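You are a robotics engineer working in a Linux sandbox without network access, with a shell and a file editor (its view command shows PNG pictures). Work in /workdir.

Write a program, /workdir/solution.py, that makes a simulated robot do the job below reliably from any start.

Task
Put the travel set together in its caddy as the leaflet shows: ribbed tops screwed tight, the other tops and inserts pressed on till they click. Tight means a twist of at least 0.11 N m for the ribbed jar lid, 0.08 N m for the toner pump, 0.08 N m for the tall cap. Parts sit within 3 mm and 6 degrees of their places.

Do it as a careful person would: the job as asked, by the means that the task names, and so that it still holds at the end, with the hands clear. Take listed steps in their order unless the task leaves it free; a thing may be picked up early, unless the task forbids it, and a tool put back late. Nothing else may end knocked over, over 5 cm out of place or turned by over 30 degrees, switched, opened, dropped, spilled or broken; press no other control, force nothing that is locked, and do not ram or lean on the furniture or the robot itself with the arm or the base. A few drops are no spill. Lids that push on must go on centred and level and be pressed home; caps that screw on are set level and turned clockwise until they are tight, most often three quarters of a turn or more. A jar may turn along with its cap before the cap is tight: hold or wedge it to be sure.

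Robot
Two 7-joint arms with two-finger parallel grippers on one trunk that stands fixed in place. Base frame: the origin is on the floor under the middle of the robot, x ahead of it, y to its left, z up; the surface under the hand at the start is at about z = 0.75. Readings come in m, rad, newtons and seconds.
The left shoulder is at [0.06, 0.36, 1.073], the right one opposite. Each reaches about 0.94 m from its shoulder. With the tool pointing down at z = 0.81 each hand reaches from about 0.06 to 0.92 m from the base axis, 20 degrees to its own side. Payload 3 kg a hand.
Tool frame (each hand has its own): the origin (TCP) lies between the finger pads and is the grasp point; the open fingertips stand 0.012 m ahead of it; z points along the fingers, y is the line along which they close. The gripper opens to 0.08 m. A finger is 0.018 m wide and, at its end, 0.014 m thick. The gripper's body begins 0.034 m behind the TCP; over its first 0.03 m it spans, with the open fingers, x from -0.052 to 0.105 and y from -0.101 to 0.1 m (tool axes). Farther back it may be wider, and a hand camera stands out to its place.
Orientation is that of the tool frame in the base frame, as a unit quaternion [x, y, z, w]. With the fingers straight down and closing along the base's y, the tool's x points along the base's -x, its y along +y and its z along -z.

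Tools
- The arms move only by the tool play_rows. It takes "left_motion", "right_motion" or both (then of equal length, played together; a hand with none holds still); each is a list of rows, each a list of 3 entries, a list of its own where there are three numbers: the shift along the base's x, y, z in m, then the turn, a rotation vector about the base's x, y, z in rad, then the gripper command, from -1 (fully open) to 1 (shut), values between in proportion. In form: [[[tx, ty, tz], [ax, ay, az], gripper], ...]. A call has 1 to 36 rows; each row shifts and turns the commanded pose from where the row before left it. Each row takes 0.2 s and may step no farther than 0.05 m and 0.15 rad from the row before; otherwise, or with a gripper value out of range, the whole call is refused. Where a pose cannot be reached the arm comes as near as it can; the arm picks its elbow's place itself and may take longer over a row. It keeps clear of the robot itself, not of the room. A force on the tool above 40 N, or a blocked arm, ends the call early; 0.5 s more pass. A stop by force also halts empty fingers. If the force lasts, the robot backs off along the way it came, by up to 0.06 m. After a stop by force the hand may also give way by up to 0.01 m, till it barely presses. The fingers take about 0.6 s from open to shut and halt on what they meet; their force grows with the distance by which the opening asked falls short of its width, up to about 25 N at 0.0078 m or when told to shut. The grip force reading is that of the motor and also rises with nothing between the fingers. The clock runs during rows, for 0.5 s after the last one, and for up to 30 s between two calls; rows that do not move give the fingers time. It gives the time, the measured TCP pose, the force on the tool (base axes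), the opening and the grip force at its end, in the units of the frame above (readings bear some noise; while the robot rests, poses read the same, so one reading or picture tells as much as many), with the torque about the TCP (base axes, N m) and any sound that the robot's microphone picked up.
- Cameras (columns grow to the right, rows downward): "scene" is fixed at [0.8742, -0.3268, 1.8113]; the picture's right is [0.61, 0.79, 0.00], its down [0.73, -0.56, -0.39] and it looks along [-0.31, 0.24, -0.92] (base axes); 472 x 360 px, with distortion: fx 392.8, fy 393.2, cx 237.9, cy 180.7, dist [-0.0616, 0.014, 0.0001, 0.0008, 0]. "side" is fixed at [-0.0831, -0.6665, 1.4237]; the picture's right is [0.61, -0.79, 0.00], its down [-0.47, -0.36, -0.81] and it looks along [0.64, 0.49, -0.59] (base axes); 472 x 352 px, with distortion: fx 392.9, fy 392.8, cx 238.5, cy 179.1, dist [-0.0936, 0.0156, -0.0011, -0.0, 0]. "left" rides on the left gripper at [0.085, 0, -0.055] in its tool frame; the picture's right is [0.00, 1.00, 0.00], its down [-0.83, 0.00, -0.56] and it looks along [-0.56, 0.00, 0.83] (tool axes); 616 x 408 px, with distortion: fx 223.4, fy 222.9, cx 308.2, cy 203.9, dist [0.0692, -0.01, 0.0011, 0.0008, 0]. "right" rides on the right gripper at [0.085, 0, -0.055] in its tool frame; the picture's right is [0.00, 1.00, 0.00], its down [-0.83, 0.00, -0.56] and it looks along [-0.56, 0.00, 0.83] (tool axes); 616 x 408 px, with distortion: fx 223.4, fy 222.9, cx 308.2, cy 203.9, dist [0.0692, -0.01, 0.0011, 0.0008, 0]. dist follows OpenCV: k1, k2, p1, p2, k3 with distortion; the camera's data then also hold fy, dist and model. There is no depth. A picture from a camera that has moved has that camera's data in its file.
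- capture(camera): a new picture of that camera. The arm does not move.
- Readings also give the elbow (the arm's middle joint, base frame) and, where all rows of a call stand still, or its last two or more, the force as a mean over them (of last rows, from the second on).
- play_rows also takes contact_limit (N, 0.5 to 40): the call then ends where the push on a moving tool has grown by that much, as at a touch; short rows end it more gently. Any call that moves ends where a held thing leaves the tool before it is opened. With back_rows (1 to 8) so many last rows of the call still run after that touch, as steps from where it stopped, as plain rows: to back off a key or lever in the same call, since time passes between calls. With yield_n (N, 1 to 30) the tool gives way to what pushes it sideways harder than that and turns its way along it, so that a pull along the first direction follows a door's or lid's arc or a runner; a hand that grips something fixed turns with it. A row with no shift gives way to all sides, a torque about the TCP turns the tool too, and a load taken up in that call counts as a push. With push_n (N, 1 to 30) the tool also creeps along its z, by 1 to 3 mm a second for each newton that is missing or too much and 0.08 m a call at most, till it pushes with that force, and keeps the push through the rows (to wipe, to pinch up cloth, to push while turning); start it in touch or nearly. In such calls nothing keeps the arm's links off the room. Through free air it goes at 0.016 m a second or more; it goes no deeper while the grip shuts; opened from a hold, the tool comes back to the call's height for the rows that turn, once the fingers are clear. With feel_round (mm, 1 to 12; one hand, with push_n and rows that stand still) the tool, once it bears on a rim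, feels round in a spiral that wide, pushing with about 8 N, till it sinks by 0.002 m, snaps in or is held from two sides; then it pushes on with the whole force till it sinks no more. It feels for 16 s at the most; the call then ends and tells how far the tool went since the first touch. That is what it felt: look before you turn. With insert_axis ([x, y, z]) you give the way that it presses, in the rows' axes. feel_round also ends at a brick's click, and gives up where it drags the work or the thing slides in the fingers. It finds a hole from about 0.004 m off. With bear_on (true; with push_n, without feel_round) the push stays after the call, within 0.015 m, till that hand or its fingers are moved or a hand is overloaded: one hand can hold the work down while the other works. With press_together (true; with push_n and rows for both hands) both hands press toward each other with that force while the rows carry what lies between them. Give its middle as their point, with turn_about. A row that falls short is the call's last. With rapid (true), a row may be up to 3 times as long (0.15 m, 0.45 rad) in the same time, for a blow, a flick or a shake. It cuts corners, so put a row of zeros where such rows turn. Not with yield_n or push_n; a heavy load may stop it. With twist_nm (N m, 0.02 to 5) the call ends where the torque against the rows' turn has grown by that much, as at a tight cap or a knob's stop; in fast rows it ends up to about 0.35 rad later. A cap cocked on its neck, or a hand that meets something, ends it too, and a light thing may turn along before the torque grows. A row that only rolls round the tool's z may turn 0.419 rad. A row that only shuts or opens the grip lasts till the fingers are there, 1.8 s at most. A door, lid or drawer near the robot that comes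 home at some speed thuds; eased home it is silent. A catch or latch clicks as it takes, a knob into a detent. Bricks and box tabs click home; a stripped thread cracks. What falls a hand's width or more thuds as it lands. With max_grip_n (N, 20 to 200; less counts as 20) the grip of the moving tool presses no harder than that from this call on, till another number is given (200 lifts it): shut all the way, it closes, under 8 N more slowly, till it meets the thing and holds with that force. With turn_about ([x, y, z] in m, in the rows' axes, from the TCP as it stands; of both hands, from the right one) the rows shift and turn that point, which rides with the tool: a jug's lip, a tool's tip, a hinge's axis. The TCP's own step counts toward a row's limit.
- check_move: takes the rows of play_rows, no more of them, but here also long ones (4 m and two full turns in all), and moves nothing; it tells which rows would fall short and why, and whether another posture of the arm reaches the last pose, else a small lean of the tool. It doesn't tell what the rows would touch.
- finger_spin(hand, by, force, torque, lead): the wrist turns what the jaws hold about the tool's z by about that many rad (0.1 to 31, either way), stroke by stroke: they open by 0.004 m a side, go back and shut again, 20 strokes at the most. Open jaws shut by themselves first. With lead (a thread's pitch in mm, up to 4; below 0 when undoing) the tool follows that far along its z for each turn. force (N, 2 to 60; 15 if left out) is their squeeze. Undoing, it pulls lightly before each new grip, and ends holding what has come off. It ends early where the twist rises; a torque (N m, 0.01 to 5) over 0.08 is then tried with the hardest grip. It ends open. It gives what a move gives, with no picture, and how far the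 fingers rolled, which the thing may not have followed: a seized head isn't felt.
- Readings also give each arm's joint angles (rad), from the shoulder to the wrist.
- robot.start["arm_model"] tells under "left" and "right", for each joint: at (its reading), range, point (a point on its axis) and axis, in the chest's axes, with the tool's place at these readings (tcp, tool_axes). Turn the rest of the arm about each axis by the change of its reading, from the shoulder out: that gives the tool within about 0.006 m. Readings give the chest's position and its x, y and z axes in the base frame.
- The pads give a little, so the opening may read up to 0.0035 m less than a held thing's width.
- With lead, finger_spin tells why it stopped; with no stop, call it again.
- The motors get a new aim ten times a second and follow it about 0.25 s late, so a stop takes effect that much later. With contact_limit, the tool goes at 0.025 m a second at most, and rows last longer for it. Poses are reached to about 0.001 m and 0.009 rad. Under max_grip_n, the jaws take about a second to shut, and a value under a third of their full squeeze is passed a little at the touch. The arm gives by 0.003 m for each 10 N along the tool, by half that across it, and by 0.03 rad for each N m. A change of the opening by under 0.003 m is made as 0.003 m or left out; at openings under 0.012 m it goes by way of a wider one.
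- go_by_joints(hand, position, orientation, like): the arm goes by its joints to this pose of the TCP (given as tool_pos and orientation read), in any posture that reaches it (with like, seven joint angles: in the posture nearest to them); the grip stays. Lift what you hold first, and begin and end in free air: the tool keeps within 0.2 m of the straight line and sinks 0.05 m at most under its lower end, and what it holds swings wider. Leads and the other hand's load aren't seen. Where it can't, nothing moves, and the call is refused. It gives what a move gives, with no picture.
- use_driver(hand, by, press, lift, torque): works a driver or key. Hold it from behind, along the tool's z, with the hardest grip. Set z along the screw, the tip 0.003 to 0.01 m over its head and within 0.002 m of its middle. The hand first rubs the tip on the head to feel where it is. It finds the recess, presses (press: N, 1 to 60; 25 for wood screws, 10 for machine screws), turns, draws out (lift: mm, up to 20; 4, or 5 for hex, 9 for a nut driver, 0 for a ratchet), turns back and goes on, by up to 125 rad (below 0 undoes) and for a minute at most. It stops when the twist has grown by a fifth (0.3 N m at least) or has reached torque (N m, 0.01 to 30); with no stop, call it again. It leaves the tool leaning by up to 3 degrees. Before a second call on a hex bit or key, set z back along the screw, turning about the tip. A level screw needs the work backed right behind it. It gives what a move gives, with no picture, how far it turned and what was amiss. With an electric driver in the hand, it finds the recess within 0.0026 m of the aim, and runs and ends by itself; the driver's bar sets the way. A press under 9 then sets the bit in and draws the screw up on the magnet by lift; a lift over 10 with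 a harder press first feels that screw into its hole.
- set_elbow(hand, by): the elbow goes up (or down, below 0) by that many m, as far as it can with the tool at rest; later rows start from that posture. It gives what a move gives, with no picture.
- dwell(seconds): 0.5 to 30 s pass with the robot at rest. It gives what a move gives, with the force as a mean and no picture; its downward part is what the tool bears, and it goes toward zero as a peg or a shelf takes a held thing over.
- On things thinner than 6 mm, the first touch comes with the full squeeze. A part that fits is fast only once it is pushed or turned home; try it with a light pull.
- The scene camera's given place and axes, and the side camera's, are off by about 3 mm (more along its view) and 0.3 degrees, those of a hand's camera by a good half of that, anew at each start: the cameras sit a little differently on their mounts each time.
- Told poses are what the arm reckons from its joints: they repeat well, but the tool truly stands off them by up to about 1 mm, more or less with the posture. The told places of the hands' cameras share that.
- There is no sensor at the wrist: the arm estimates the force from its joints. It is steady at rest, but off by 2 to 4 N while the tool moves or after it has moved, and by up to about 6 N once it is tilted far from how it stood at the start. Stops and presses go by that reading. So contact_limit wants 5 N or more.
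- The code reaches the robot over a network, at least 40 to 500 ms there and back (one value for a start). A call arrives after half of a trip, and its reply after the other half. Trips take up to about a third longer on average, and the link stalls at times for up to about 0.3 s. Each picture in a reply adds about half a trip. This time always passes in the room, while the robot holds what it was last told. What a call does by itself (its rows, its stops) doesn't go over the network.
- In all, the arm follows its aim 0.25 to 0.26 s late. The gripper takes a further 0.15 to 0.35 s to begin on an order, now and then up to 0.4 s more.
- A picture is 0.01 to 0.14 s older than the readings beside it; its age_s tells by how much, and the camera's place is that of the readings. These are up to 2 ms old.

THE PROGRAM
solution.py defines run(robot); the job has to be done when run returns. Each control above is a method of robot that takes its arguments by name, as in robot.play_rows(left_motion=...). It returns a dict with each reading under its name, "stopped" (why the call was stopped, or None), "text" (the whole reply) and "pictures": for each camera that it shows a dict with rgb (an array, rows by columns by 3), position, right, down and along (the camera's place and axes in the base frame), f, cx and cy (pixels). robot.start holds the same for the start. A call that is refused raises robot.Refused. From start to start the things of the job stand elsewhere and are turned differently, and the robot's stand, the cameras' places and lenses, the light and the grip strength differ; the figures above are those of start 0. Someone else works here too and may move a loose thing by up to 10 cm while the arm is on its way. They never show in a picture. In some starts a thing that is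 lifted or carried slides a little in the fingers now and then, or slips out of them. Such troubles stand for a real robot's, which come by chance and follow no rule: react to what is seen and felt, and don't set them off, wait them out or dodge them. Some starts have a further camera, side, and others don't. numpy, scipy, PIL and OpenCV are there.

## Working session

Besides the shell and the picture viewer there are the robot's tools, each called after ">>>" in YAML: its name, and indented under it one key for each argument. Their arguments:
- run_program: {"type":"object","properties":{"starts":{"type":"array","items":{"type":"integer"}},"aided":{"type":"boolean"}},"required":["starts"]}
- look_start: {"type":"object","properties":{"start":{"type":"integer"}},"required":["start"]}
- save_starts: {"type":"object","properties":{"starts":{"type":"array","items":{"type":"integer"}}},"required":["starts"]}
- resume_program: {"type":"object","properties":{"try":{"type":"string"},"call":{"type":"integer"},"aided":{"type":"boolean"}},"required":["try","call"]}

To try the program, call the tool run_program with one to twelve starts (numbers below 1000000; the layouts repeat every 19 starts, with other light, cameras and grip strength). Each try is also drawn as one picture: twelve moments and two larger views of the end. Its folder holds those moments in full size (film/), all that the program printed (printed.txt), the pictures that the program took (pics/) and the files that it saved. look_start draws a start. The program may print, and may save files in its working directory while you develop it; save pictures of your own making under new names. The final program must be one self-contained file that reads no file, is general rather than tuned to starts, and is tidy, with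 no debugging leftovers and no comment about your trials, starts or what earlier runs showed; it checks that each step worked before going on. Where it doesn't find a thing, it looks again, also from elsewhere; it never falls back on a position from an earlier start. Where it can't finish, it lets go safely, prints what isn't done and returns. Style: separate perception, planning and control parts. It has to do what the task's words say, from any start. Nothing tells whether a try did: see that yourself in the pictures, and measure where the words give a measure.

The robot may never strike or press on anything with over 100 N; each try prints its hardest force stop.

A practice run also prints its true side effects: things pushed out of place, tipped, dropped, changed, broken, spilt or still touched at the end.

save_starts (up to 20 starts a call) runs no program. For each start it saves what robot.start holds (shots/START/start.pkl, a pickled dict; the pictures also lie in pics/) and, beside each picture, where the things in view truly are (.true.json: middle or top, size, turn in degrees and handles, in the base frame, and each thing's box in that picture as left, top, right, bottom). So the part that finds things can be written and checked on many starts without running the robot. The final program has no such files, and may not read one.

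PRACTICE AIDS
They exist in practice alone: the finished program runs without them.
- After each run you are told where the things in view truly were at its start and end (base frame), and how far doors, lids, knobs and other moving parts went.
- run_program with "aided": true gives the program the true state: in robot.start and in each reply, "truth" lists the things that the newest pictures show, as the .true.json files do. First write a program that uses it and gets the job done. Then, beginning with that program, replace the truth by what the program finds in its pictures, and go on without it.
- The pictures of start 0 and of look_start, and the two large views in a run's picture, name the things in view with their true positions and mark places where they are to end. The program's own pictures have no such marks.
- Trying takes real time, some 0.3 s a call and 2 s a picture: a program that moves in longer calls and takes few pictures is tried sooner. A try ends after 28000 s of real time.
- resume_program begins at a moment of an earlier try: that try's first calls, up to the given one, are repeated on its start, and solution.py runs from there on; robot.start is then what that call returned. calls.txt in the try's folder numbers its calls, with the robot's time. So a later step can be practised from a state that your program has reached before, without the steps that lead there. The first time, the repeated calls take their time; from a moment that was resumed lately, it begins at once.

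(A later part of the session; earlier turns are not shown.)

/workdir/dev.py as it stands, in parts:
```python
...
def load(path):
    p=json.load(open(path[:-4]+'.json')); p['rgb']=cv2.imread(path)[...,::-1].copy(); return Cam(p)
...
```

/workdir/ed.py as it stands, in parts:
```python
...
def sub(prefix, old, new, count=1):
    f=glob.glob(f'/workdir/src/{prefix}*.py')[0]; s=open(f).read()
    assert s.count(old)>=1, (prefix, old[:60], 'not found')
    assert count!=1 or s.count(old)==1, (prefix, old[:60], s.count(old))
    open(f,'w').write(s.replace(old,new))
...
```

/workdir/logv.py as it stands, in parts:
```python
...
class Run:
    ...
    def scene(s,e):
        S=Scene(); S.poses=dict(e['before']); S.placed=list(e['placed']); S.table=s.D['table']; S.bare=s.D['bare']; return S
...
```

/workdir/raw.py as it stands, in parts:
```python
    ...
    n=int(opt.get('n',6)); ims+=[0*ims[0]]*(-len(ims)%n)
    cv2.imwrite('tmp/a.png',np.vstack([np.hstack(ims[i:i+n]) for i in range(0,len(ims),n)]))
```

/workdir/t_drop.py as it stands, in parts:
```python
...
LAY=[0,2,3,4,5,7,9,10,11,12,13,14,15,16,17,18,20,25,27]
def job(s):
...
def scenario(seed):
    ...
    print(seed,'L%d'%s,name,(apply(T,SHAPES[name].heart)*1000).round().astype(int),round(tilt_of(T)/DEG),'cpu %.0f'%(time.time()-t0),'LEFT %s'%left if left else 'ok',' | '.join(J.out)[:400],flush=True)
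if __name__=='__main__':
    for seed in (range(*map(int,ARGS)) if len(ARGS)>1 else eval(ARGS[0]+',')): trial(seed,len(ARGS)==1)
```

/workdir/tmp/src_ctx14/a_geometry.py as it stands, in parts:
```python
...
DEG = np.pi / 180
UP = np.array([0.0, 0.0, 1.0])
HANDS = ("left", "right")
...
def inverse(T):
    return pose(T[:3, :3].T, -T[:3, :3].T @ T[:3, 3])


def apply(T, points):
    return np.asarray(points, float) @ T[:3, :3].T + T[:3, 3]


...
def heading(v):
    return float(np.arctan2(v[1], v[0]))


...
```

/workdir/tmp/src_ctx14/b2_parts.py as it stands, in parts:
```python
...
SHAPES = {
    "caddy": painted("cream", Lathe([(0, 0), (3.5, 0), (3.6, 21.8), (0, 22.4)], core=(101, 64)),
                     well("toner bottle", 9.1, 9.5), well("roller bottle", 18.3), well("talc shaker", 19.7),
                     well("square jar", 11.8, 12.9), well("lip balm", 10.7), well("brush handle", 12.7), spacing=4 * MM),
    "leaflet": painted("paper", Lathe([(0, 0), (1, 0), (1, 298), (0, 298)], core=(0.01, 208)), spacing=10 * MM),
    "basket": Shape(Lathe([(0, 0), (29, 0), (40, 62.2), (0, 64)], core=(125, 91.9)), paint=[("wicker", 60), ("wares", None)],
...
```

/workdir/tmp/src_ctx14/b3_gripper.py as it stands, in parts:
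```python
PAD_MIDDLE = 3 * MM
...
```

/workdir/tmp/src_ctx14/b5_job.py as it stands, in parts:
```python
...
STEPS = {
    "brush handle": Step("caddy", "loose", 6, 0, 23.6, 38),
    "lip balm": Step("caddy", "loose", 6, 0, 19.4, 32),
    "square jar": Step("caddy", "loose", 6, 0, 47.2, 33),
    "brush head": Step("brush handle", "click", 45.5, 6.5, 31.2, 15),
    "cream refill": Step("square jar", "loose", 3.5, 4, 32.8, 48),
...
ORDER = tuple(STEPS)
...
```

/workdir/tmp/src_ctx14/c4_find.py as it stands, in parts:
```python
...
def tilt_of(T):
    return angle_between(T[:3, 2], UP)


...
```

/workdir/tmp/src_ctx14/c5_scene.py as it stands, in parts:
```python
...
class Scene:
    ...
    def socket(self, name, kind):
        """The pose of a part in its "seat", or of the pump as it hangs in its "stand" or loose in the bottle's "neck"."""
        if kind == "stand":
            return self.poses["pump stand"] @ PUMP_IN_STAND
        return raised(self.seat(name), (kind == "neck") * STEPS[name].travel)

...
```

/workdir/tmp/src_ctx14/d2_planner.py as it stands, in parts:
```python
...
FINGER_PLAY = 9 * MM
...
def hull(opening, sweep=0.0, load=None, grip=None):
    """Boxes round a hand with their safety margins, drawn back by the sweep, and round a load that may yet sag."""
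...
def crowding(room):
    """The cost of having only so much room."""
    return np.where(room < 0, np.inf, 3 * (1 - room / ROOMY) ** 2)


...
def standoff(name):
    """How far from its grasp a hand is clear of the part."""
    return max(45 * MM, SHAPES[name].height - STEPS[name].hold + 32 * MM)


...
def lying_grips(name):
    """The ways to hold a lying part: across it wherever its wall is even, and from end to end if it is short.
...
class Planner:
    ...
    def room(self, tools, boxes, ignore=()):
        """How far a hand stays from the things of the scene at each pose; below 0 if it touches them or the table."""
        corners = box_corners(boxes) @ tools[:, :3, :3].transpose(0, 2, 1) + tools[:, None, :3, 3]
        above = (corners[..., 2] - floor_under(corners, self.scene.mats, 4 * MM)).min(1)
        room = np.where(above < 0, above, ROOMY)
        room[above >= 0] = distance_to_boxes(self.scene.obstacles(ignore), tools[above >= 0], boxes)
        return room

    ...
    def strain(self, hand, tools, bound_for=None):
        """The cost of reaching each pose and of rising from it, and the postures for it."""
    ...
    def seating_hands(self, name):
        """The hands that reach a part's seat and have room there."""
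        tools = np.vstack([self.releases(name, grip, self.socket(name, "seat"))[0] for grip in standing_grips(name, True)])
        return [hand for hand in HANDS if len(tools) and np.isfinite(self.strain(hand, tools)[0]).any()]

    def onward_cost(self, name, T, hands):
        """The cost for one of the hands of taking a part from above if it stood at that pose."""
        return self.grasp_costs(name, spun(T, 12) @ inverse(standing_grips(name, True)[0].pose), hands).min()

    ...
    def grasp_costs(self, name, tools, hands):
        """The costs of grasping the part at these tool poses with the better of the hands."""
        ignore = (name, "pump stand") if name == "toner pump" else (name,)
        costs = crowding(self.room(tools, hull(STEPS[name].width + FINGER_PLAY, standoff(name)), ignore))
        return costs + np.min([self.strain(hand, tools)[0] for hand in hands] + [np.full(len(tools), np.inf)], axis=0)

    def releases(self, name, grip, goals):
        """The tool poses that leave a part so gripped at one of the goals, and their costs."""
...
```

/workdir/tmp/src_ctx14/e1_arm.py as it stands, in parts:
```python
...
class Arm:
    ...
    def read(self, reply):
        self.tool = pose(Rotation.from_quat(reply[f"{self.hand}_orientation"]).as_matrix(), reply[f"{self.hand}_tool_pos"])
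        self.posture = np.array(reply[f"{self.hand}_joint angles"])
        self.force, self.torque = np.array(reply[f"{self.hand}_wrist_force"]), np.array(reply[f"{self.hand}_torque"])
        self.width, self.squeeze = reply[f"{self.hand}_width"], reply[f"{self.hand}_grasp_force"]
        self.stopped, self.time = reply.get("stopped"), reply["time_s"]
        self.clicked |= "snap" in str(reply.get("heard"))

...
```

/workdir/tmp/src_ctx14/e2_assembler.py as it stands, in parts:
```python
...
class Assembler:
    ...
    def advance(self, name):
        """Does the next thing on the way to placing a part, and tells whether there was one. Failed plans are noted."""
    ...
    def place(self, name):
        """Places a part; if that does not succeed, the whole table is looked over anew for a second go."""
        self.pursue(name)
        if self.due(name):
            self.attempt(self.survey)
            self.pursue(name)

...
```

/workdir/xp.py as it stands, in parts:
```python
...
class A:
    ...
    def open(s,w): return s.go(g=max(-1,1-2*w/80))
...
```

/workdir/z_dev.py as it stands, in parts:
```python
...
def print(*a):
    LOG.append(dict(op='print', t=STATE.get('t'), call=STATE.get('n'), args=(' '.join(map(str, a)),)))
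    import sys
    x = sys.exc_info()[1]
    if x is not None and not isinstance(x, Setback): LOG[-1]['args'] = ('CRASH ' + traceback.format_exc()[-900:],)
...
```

```bash
cd /workdir && cat > t_x.py <<'E'
exec(open('t_drop.py').read().split("if __name__")[0])
J=job(12); J.verbose=True
for n in ORDER[:13]: J.place(n)
pickle.dump(J.scene.__dict__,open('tmp/s12.pkl','wb'))
P=J.planner; n='toner pump'
def show():
    T=J.scene.poses[n]; print((T[:3,3]*1000).round(),round(heading(T[:3,2])/DEG),round(tilt_of(T)/DEG))
print('hands',P.seating_hands(n),'stand onward',P.onward_cost(n,J.scene.socket(n,'stand'),P.seating_hands(n)))
for k in ('stand','neck'):
    g=P.socket(n,k); print(k,(g.poses[0][:3,3]*1000).round())
    seen=set()
    for grip in lying_grips(n):
        tools,c=P.releases(n,grip,g)
        if len(tools):
            for h in HANDS:
                st=P.strain(h,tools)[0]
                if np.isfinite(st).any():
                    U=inverse(grip.pose); seen.add((h,round(np.arccos(-U[2,2])/DEG),int(round(apply(U,PAD_MIDDLE*UP)[2]*1000)),int(np.sign(U[0,2]))))
    print(sorted(seen))
for i in range(4):
    show(); J.advance(n); print(J.out[-1])
show()
E
python t_x.py
```

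```text
hands ['left', 'right'] stand onward 0.0
stand [679. 415. 760.]
[('left', 0, 54, 0), ('left', 0, 66, 0), ('left', 0, 72, 0), ('left', 0, 76, 0), ('left', 15, 54, -1), ('left', 15, 54, 1), ('left', 15, 66, -1), ('left', 15, 66, 1), ('left', 15, 72, -1), ('left', 15, 72, 1), ('left', 15, 76, -1), ('left', 15, 76, 1), ('left', 25, 54, -1), ('left', 25, 54, 1), ('left', 25, 66, -1), ('left', 25, 66, 1), ('left', 25, 72, -1), ('left', 25, 72, 1), ('left', 25, 76, -1), ('left', 25, 76, 1), ('left', 35, 54, -1), ('left', 35, 54, 1), ('left', 35, 66, -1), ('left', 35, 66, 1), ('left', 35, 72, -1), ('left', 35, 72, 1), ('left', 35, 76, -1), ('left', 35, 76, 1), ('left', 40, 54, -1), ('left', 40, 54, 1), ('left', 40, 66, -1), ('left', 40, 66, 1), ('left', 40, 72, -1), ('left', 40, 72, 1), ('left', 40, 76, -1), ('left', 40, 76, 1), ('left', 45, 54, -1), ('left', 45, 54, 1), ('left', 45, 66, -1), ('left', 45, 66, 1), ('left', 45, 72, -1), ('left', 45, 72, 1), ('left', 45, 76, -1), ('left', 45, 76, 1), ('left', 50, 54, -1), ('left', 50, 54, 1), ('left', 50, 66, -1), ('left', 50, 66, 1), ('left', 50, 72, -1), ('left', 50, 72, 1), ('left', 50, 76, -1), ('left', 50, 76, 1), ('left', 55, 54, -1), ('left', 55, 66, -1), ('left', 55, 66, 1), ('left', 55, 72, -1), ('left', 55, 72, 1), ('left', 55, 76, -1), ('left', 55, 76, 1)]
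neck [689.  21. 775.]
[('left', 0, 54, 0), ('left', 0, 66, 0), ('left', 0, 72, 0), ('left', 0, 76, 0), ('left', 15, 54, -1), ('left', 15, 54, 1), ('left', 15, 66, -1), ('left', 15, 66, 1), ('left', 15, 72, -1), ('left', 15, 72, 1), ('left', 15, 76, -1), ('left', 15, 76, 1), ('left', 25, 54, -1), ('left', 25, 54, 1), ('left', 25, 66, -1), ('left', 25, 66, 1), ('left', 25, 72, -1), ('left', 25, 72, 1), ('left', 25, 76, -1), ('left', 25, 76, 1), ('left', 35, 54, -1), ('left', 35, 54, 1), ('left', 35, 66, -1), ('left', 35, 66, 1), ('left', 35, 72, -1), ('left', 35, 72, 1), ('left', 35, 76, -1), ('left', 35, 76, 1), ('left', 40, 54, -1), ('left', 40, 54, 1), ('left', 40, 66, -1), ('left', 40, 66, 1), ('left', 40, 72, -1), ('left', 40, 72, 1), ('left', 40, 76, -1), ('left', 40, 76, 1), ('left', 45, 54, -1), ('left', 45, 54, 1), ('left', 45, 66, -1), ('left', 45, 66, 1), ('left', 45, 72, -1), ('left', 45, 72, 1), ('left', 45, 76, -1), ('left', 45, 76, 1), ('left', 50, 54, -1), ('left', 50, 54, 1), ('left', 50, 66, -1), ('left', 50, 66, 1), ('left', 50, 72, -1), ('left', 50, 72, 1), ('left', 50, 76, -1), ('left', 50, 76, 1), ('left', 55, 54, -1), ('left', 55, 66, -1), ('left', 55, 66, 1), ('left', 55, 72, -1), ('left', 55, 76, -1), ('left', 55, 76, 1), ('right', 0, 54, 0), ('right', 0, 66, 0), ('right', 0, 72, 0), ('right', 0, 76, 0), ('right', 15, 54, -1), ('right', 15, 54, 1), ('right', 15, 66, -1), ('right', 15, 66, 1), ('right', 15, 72, -1), ('right', 15, 72, 1), ('right', 15, 76, -1), ('right', 15, 76, 1), ('right', 25, 54, -1), ('right', 25, 54, 1), ('right', 25, 66, -1), ('right', 25, 66, 1), ('right', 25, 72, -1), ('right', 25, 72, 1), ('right', 25, 76, -1), ('right', 25, 76, 1), ('right', 35, 54, -1), ('right', 35, 54, 1), ('right', 35, 66, -1), ('right', 35, 66, 1), ('right',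 35, 72, -1), ('right', 35, 72, 1), ('right', 35, 76, -1), ('right', 35, 76, 1), ('right', 40, 54, -1), ('right', 40, 54, 1), ('right', 40, 66, -1), ('right', 40, 66, 1), ('right', 40, 72, -1), ('right', 40, 72, 1), ('right', 40, 76, -1), ('right', 40, 76, 1), ('right', 45, 54, -1), ('right', 45, 54, 1), ('right', 45, 66, -1), ('right', 45, 66, 1), ('right', 45, 72, -1), ('right', 45, 72, 1), ('right', 45, 76, -1), ('right', 45, 76, 1), ('right', 50, 54, -1), ('right', 50, 54, 1), ('right', 50, 66, -1), ('right', 50, 66, 1), ('right', 50, 72, -1), ('right', 50, 72, 1), ('right', 50, 76, -1), ('right', 50, 76, 1), ('right', 55, 54, -1), ('right', 55, 54, 1), ('right', 55, 66, -1), ('right', 55, 66, 1), ('right', 55, 72, -1), ('right', 55, 72, 1), ('right', 55, 76, -1), ('right', 55, 76, 1)]
[678. 390. 756.] 31 84
toner pump:l 84>90f
[523. 351. 770.] 20 90
toner pump:l 90>90f
[523. 351. 770.] 20 90
toner pump:l 90>90f
[523. 351. 770.] 20 90
toner pump:l 90>90f
[523. 351. 770.] 20 90
```

```bash
cd /workdir && python - <<'E'
from ed import *
sub('d2','''        ignore = (name, "pump stand") if name == "toner pump" else (name,)
        costs = crowding(self.room(tools, hull(STEPS[name].width + FINGER_PLAY, standoff(name)), ignore))
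''','''        costs = crowding(self.room(tools, hull(STEPS[name].width + FINGER_PLAY, standoff(name)), (name,)))
''')
E
cat > t_x.py <<'E'
exec(open('t_drop.py').read().split("if __name__")[0])
for s in LAY:
    J=job(s); P=J.planner; n='toner pump'
    print(s,round(P.onward_cost(n,J.scene.socket(n,'stand'),HANDS),2),end='; ')
J=job(12); J.verbose=True; J.scene.__dict__.update(pickle.load(open('tmp/s12.pkl','rb')))
def show():
    T=J.scene.poses[n]; print((T[:3,3]*1000).round(),round(heading(T[:3,2])/DEG),round(tilt_of(T)/DEG))
for i in range(3):
    show(); J.advance(n); print(J.out[-1])
E
python t_x.py; git -C /workdir status >/dev/null 2>&1; grep -n "ignore = " tmp/src_ctx14/d2_planner.py
```

```text
0 1.53; 2 1.53; 3 1.53; 4 1.53; 5 1.53; 7 1.53; 9 2.04; 10 1.53; 11 1.53; 12 1.53; 13 1.75; 14 1.53; 15 1.53; 16 1.53; 17 1.53; 18 1.53; 20 1.53; 25 1.53; 27 1.53; [678. 390. 756.] 31 84
toner pump:l 84>90f
[474. 327. 770.] 0 90
toner pump:l 90>0s
[679. 415. 760.] -121 0
+pump
294:        ignore = (name, "pump stand") if name == "toner pump" else (name,)
```

```bash
cd /workdir && export OMP_NUM_THREADS=1 OPENBLAS_NUM_THREADS=1; (timeout 1500 python t_drop.py 47 200 > tmp/d1 2>&1 & timeout 1500 python t_drop.py 218 400 > tmp/d2 2>&1; wait); cat tmp/d1 tmp/d2 | wc -l;  cat tmp/d1 tmp/d2 | grep -v " ok " | cut -c1-300; cat tmp/d1 tmp/d2 | grep " ok " | grep "SHOVE\|NO REL\|>90f.*>90f.*>90f"| cut -c1-260
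```

```text
Still running in the background as job /tmp/bash_jobs.1000/6e5524b1c486 (pid 13341).
```

```bash
cat /tmp/bash_jobs.1000/6e5524b1c486/stdout
```

```text
335
53 L18 talc cap [ 692 -194  769] 90 cpu 16 LEFT ['talc cap'] 
78 L3 roller ball [ 510 -127  782] 0 cpu 31 LEFT ['roller ball', 'tall cap'] narrow cover:l 91>90f | narrow cover:r 90>0f
95 L0 talc shaker [ 678 -241  769] 90 cpu 36 LEFT ['talc shaker', 'sifter', 'talc cap'] toner pump:r 90>0s
129 L18 sifter [ 531 -202  766] 90 cpu 26 LEFT ['sifter', 'talc cap'] toner pump:l 94>0s
156 L5 narrow cover [585 -64 763] 90 cpu 7 LEFT ['narrow cover'] 
267 L2 sifter [ 612 -226  766] 90 cpu 14 LEFT ['sifter', 'talc cap'] toner pump:r 89>0s
323 L0 roller ball [709 -98 760] 0 cpu 14 LEFT ['roller ball', 'tall cap'] 
349 L10 talc cap [ 765 -139  769] 90 cpu 12 LEFT ['talc cap'] 
354 L15 talc cap [ 796 -338  769] 90 cpu 14 LEFT ['talc cap'] pump button:l 0>0f | narrow cover:l 15>0f
390 L13 ball holder [447  32 759] 180 cpu 28 LEFT ['ball holder', 'roller ball', 'tall cap'] SHOVE ball holder [  9 -19] | SHOVE ball holder [ 15 -33] | toner pump:l 91>90f | toner pump:l 90>0s
118 L5 balm cap [728 118 760] 90 cpu 26 ok toner bottle:r 0>0f | SHOVE balm cap [ 16 -32] | balm cap:r 90>90f | balm cap:l 90>0f | toner pump:l 87>90f | toner pump:l 90>0s
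170 L27 roller ball [553 -29 782] 0 cpu 5 ok SHOVE roller ball [  0 -36] | roller ball:l 0>0f
235 L10 toner pump [567 286 770] 90 cpu 38 ok pump button:l 0>0f | SHOVE toner pump [-21   2] | toner pump:l 90>90f | toner pump:r 90>0s
359 L25 roller bottle [571  57 767] 90 cpu 20 ok SHOVE roller bottle [  4 -36] | roller bottle:r 90>90f | roller bottle:r 90>0f
```

```bash
cd /workdir && cat > t_top.py <<'E'
exec(open('t_drop.py').read().split("if __name__")[0])
def top(S,name,label,c=None):
    c=apply(S.poses[name],SHAPES[name].heart) if c is None else c; im=np.full((400,400,3),235,np.uint8); k=400/0.4
    def px(p): return np.c_[200-(p[:,1]-c[1])*k,200-(p[:,0]-c[0])*k].round().astype(int)
    pts=[(apply(T,SHAPES[n].cloud),n) for n,T in S.poses.items()]
    A=np.vstack([np.c_[px(p),p[:,2],np.full(len(p),n==name)] for p,n in pts]); A=A[np.argsort(A[:,2])]
    for u,v,z,me in A:
        g=int(np.clip(200-(z-0.75)*2000,0,255)); cv2.circle(im,(int(u),int(v)),2,(0,0,255) if me else (g,g,g//2+60) if z>0.757 else (220,190,150),-1)
    cv2.putText(im,label,(3,14),0,0.5,(255,0,0),2); return im
if __name__=='__main__':
    ims=[]
    for seed in eval(ARGS[0]+','):
        J,s,name,T=scenario(seed); ims.append(top(J.scene,name,'%d %s'%(seed,name)))
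    ims+=[0*ims[0]]*(-len(ims)%4); cv2.imwrite('tmp/a.png',np.vstack([np.hstack(ims[i:i+4]) for i in range(0,len(ims),4)]))
E
python t_top.py 53,78,95,129,156,267,323,349,354,390,208
```

```text
(no output)
```

View /workdir/tmp/a.png

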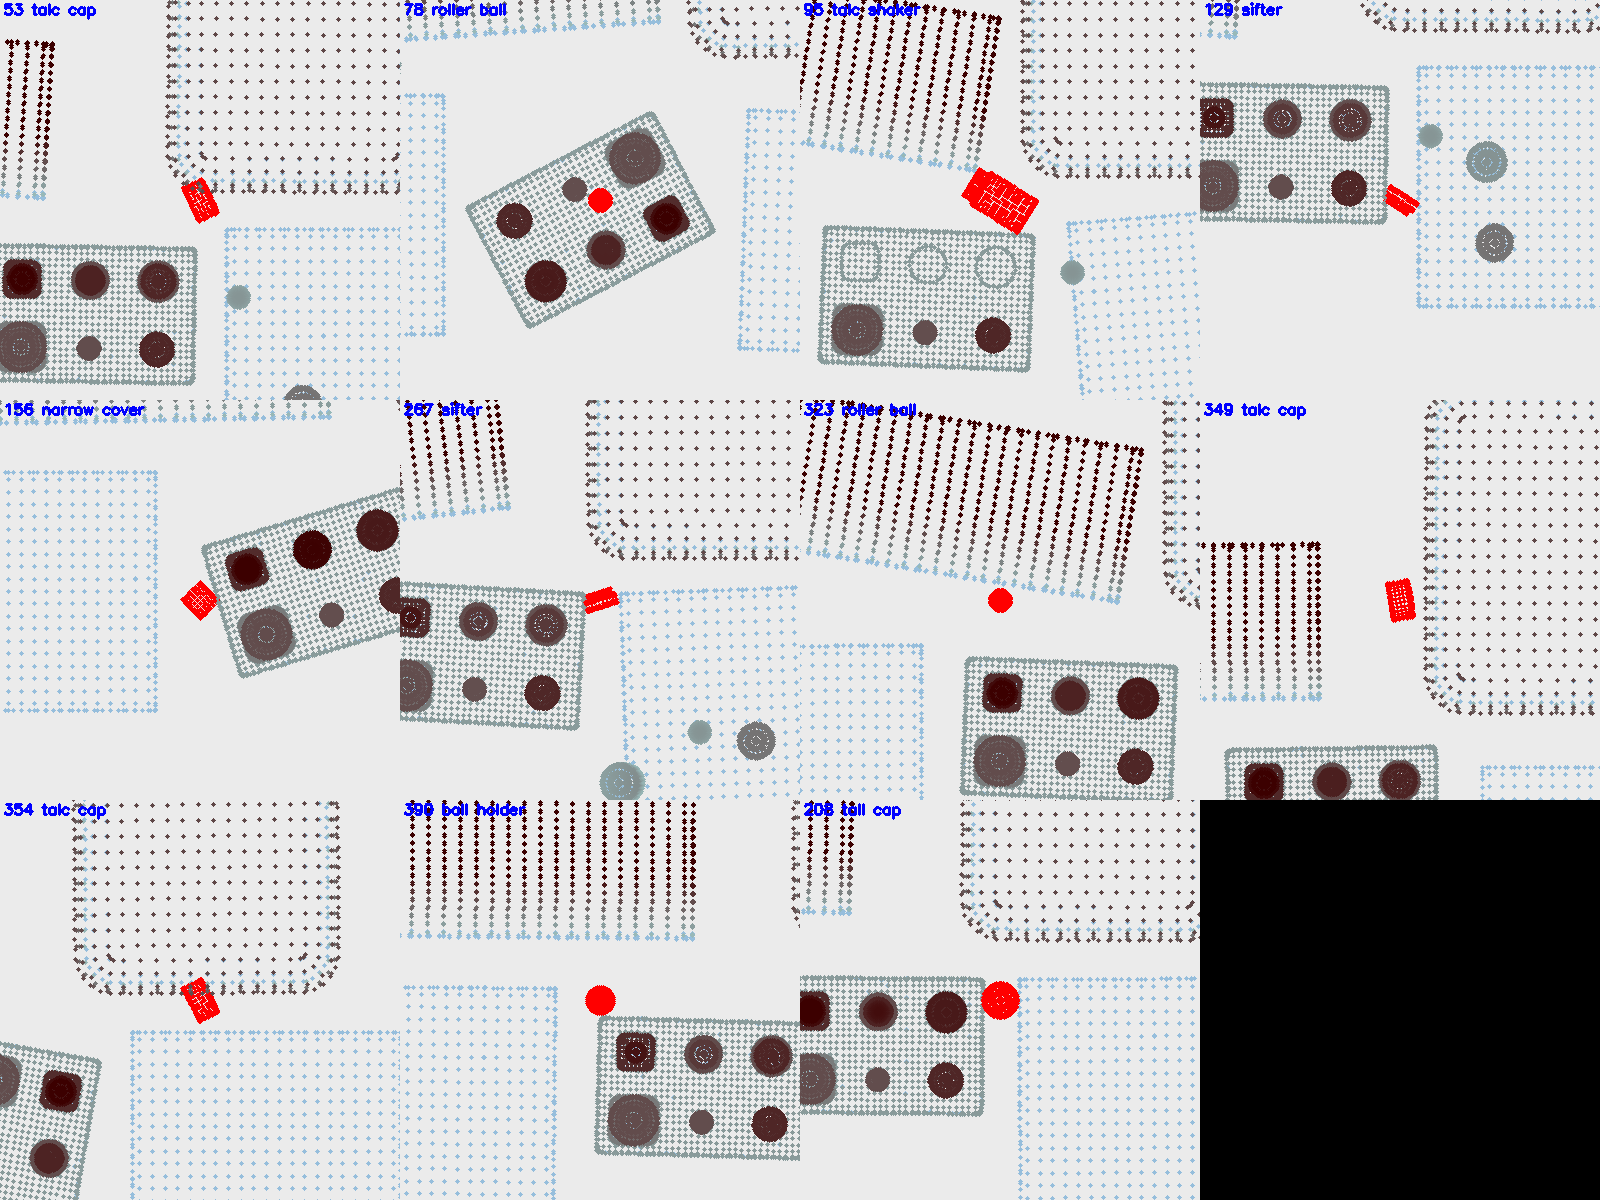

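```bash
cd /workdir && cat ed.py && cat src/e1_arm.py && cat z_dev.py
```

```text
import glob
def sub(prefix, old, new, count=1):
    f=glob.glob(f'/workdir/src/{prefix}*.py')[0]; s=open(f).read()
    assert s.count(old)>=1, (prefix, old[:60], 'not found')
    assert count!=1 or s.count(old)==1, (prefix, old[:60], s.count(old))
    open(f,'w').write(s.replace(old,new))
def between(prefix, first, nxt, new):
    """replaces from the text first up to (not including) the text nxt"""
    f=glob.glob(f'/workdir/src/{prefix}*.py')[0]; s=open(f).read()
    i=s.index(first); j=s.index(nxt,i+len(first)) if nxt else len(s)
    open(f,'w').write(s[:i]+new+s[j:])
# ======================================================================================================================
# Control
# ======================================================================================================================

ROWS_PER_CALL = 36
GIVE = 0.4 * MM  # how far the arm gives for each newton along the tool
TOUCH = 7


class Setback(Exception):
    """A step did not go as planned, so the next one has to be planned anew."""


class Surprise(Setback):
    """A thing is not where it was thought to be, which is no fault of the plan."""


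class Slip(Setback):
    """A held part has left the fingers."""

    def __init__(self, name, place):
        super().__init__(f"the {name} slipped out of the fingers")
        self.name, self.place = name, place


class ThreadFeel:
    """Tells from short turning steps under a push when a cap is tight.

    The cap then stops sinking along its thread. If its bottle is wedged, the twist rises until the fingers slip round
    the cap, and slipping fingers sink much faster than the thread would take them."""

    PITCH = 3 * MM

    def __init__(self):
        self.height, self.steps, self.tight = None, [], False

    def note(self, angle, height, torque, wedged):
        if self.height:
            self.steps.append((angle, self.height - height, torque))
        self.height = height
        if len(self.steps) > 1:
            angles, sinks, torques = np.transpose(self.steps[::-1])
            recent = np.searchsorted(np.cumsum(angles), 110 * DEG) + 1
            stalled = recent <= len(angles) and sinks[:recent].sum() < 0.45 * self.PITCH * angles[:recent].sum() / (2 * np.pi)
            self.tight = stalled or wedged and (sinks[:2].sum() > 1.2 * MM or torques[:2].min() > 0.4)


class Arm:
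    """One arm with its gripper and its camera. Moves are reckoned from its aim, the pose that it was last told."""

    def __init__(self, robot, hand):
        self.robot, self.hand = robot, hand
        self.mount, self.gain, self.samples, self.offsets = CAMERA_MOUNT, np.ones(3, np.float32), 0, []
        self.load = self.grip = None
        self.opening, self.clicked, self.parked, self.trail = 0.08, False, False, []
        self.read(robot.start)
        self.aim = self.tool

    @property
    def boxes(self):
        return hull(self.width, 0, self.load, self.grip)

    def read(self, reply):
        self.tool = pose(Rotation.from_quat(reply[f"{self.hand}_orientation"]).as_matrix(), reply[f"{self.hand}_tool_pos"])
        self.posture = np.array(reply[f"{self.hand}_joint angles"])
        self.force, self.torque = np.array(reply[f"{self.hand}_wrist_force"]), np.array(reply[f"{self.hand}_torque"])
        self.width, self.squeeze = reply[f"{self.hand}_width"], reply[f"{self.hand}_grasp_force"]
        self.stopped, self.time = reply.get("stopped"), reply["time_s"]
        self.clicked |= "snap" in str(reply.get("heard"))

    def check_load(self):
        """Fingers that have closed further have lost their load, or hold it where it is narrower."""
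        name = self.load
        if name and self.width < self.grip.width - 4 * MM:
            if self.width < 2 * MM or self.squeeze < 10:
                self.load = None
                raise Slip(name, self.tool[:3, 3])
            self.grip = self.grip.narrowed(SHAPES[name], unit(-self.tool[2, :3] * [1, 0, 1]), self.width)
            raise Surprise(f"the {name} has slid in the fingers")

    def look(self):
        """A picture from the hand's camera, whose told place is brought in line with the tool's readings."""
        picture = self.robot.capture(camera=self.hand)["pictures"][self.hand]
        view = View(picture, self.hand, self.width, self.mount, self.load and (SHAPES[self.load], self.grip.pose))
        self.offsets.append(self.tool[:3, 3] - view.tool[:3, 3])
        view.tool, view.gain = shifted(view.tool, np.mean(self.offsets, 0)), self.gain
        return view

    def calibrate(self, views):
        """Learns the camera's place and colours from pictures of the mats taken with the fingers wide open,
        unless it has done so from more pictures before."""
        if len(views) > self.samples:
            mount, support = find_mount(views)
            self.mount, self.gain, self.samples = mount if support > 0.3 else self.mount, colour_gain(views), len(views)
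        for view in views:
            view.recalibrate(self.mount, self.gain)

    def play(self, poses, **options):
        """Plays a row from each pose to the next, and tells whether the arm got through without a stop."""
        rows = [[(B[:3, 3] - A[:3, 3]).tolist(), rotvec_of(B[:3, :3] @ A[:3, :3].T).tolist(), 1 - self.opening / 0.04]
                for A, B in itertools.pairwise(poses)]
        self.stopped, self.trail = None, poses
        try:
            while rows and not self.stopped:
                call, rows = rows[:ROWS_PER_CALL], rows[ROWS_PER_CALL:]
                self.read(self.robot.play_rows(**{f"{self.hand}_motion": call}, **options))
        finally:
            self.aim = self.aim_after(poses, options.get("push_n"))
        self.check_load()
        return not self.stopped

    def aim_after(self, poses, push):
        """A stop leaves the aim where the tool is, and a push below that. In free air it is drawn toward the readings,
        which scatter about it."""
        goal, gap = poses[-1], poses[-1][:3, 3] - self.tool[:3, 3]
        if self.stopped or np.linalg.norm(gap) > 12 * MM or turn_between(goal, self.tool) > 3 * DEG:
            return self.tool
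        if push:
            return raised(goal, -gap[2] - GIVE * push)
        free = self.force[2] < 4 and differ(poses[0], goal)
        return blend(goal, self.tool, free * (0.3 if np.linalg.norm(gap) < 2 * MM else 0.7))

    def move(self, *corners, step=0.04, **options):
        """Moves straight from corner to corner, with a pause at each so as not to cut it."""
        legs = [waypoints(ends, step, 0.14) for ends in itertools.pairwise([self.aim, *corners]) if differ(*ends)]
        return self.play([T for leg in legs for T in leg] or [self.aim], **options)

    def back_out(self):
        """Goes back a little along the rows that were last played."""
        reached = np.argmin([np.linalg.norm(T[:3, 3] - self.tool[:3, 3]) + 0.1 * turn_between(T, self.tool) for T in self.trail])
        self.move(*self.trail[max(reached - 3, 0):reached][::-1])

    def swing(self, goal, posture):
        """Goes to a pose by the joints, and tells whether the robot agreed to."""
        try:
            self.read(self.robot.go_by_joints(hand=self.hand, position=goal[:3, 3].tolist(), like=posture.tolist(),
                                              orientation=Rotation.from_matrix(goal[:3, :3]).as_quat().tolist()))
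        except self.robot.Refused:
            return False
        self.aim, self.trail = self.tool, [self.tool]
        self.check_load()
        return True

    def set_opening(self, opening, **options):
        self.opening = opening
        self.play([self.aim] * 3, **options)

    def hold(self, name, grip):
        """Shuts the fingers on a part, and tells whether they met something of its width."""
        self.set_opening(0.0, max_grip_n=200)
        if abs(self.width - grip.width + 0.5 * MM) < 3 * MM:
            self.load, self.grip = name, grip
        return self.load is not None

    def let_go(self, opening):
        self.ease()
        self.load = None
        self.set_opening(opening)

    def meets(self, width):
        """Narrows the opening, and tells whether there is a thing of that width between the fingers."""
        self.set_opening(max(width - 8 * MM, 0))
        return self.width > max(width - 4.5 * MM, 2 * MM)

    def ease(self):
        """Takes the push off that a contact has left."""
        rise = max(self.tool[2, 3] - self.aim[2, 3], GIVE * self.force[2] * (self.force[2] > 4))
        if rise > MM:
            self.move(raised(self.aim, rise))

    def press(self, forces, bottom):
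        """Presses straight down, to that height at most, with one force after the other until there is a click."""
        for force in forces:
            if not self.clicked:
                self.move(raised(self.aim, bottom - self.aim[2, 3] - 1.3 * GIVE * force), step=MM, contact_limit=force)
                self.ease()

    def twist(self, angle, axis, step, **options):
        """Turns the tool about the vertical through a point, and tells by how much it did."""
        start = self.aim
        angles = np.linspace(0, angle, int(np.ceil(abs(angle) / step)) + 1)
        self.play([turned_about(start, part * UP, axis) for part in angles], **options)
        return angle / 2 + wrapped(heading(self.aim[:3, 1]) - heading(start[:3, 1]) - angle / 2)




# ---- development only ----
import pickle, time, traceback, builtins
LOG, PICS, STATE = [], [0], {}
def print(*a):
    LOG.append(dict(op='print', t=STATE.get('t'), call=STATE.get('n'), args=(' '.join(map(str, a)),)))
    import sys
    x = sys.exc_info()[1]
    if x is not None and not isinstance(x, Setback): LOG[-1]['args'] = ('CRASH ' + traceback.format_exc()[-900:],)
def _plain(x):
    if isinstance(x, View): return ('view', x.index, x.hand, x.opening, x.tool, x.mount, x.gain, x.load and (x.load_name, x.load[1]))
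    if isinstance(x, Shape): return 'shape'
    if isinstance(x, (list, tuple)): return type(x)(_plain(v) for v in x)
    if isinstance(x, (Arm,)): return x.hand
    if isinstance(x, Transfer): return ('plan', x.name, x.hand, x.tool, x.grip.pose, x.grip.width, x.goals.kind)
    if isinstance(x, Goals): return x.kind
    if isinstance(x, Shove): return ('plan', x.name, x.hand, x.tool, x.shift, np.linalg.norm(x.shift), 'shove')
    if isinstance(x, Exception): return str(x)
    return x
def _wrap(cls, name, scene=True):
    f = getattr(cls, name)
    def g(self, *a, **k):
        S = self.scene; e = dict(op=name, t=STATE.get('t'), call=STATE.get('n'), args=_plain(a), before=dict(S.poses), placed=list(S.placed), truth=STATE.get('truth')); LOG.append(e); c = time.process_time()
        try:
            r = f(self, *a, **k); e['result'] = _plain(r); return r
        except Exception as x:
            e['error'] = repr(x); raise
        finally:
            e['after'] = dict(S.poses); e['cpu'] = time.process_time() - c; e['t1'] = STATE.get('t'); e['call1'] = STATE.get('n')
    setattr(cls, name, g)
for _n in [n for n in vars(Observer) if not n.startswith('_') and n not in ('evidence', 'CLOSE', 'follow', 'follow_fixture', 'follow_caddy', 'find_part') and callable(getattr(Observer, n))]: _wrap(Observer, _n)
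for _n in ('pick', 'insert', 'feel_in', 'set_down', 'click_on', 'screw_on', 'square_up', 'search', 'find_socket', 'place', 'survey', 'put_aside', 'shove', 'leave'):
    if hasattr(Assembler, _n): _wrap(Assembler, _n)
_wrap(Planner, 'next_move')
_look = Arm.look
def look(self):
    v = _look(self); v.index = STATE['n']; v.load_name = self.load; return v
Arm.look = look
class Recorder:
    def __init__(s, robot): s.r = robot; s.start = robot.start; s.Refused = robot.Refused; STATE['n'] = 0
    def __getattr__(s, name):
        def f(**k):
            e = dict(op='call', name=name, k=k); LOG.append(e)
            try: o = getattr(s.r, name)(**k)
            except s.Refused as x:
                e['refused'] = str(x); raise
            STATE['n'] += 1; STATE['t'] = o.get('time_s', STATE.get('t')); e['call'] = STATE['n']
            if o.get('truth'): STATE['truth'] = o['truth']
            e['reply'] = {a: b for a, b in o.items() if a not in ('pictures', 'arm_model')}
            return o
        return f
_run, _init = run, Assembler.__init__
def init(self, robot): _init(self, robot); STATE['job'] = self
Assembler.__init__ = init
def run(robot):
    try: _run(Recorder(robot))
    except Exception: print('CRASH', traceback.format_exc())
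    S = STATE['job'].scene; said = [e['args'][0] for e in LOG if e['op'] == 'print']
    builtins.print('t=%.0f cpu=%.0f setbacks=%d %s' % (STATE['t'], time.process_time(), sum(s.startswith('Setback') for s in said), ' '.join(s[:90] for s in said if not s.startswith('Setback'))))
    pickle.dump(dict(log=LOG, table=S.table, bare=S.bare), open('log.pkl', 'wb'))
```

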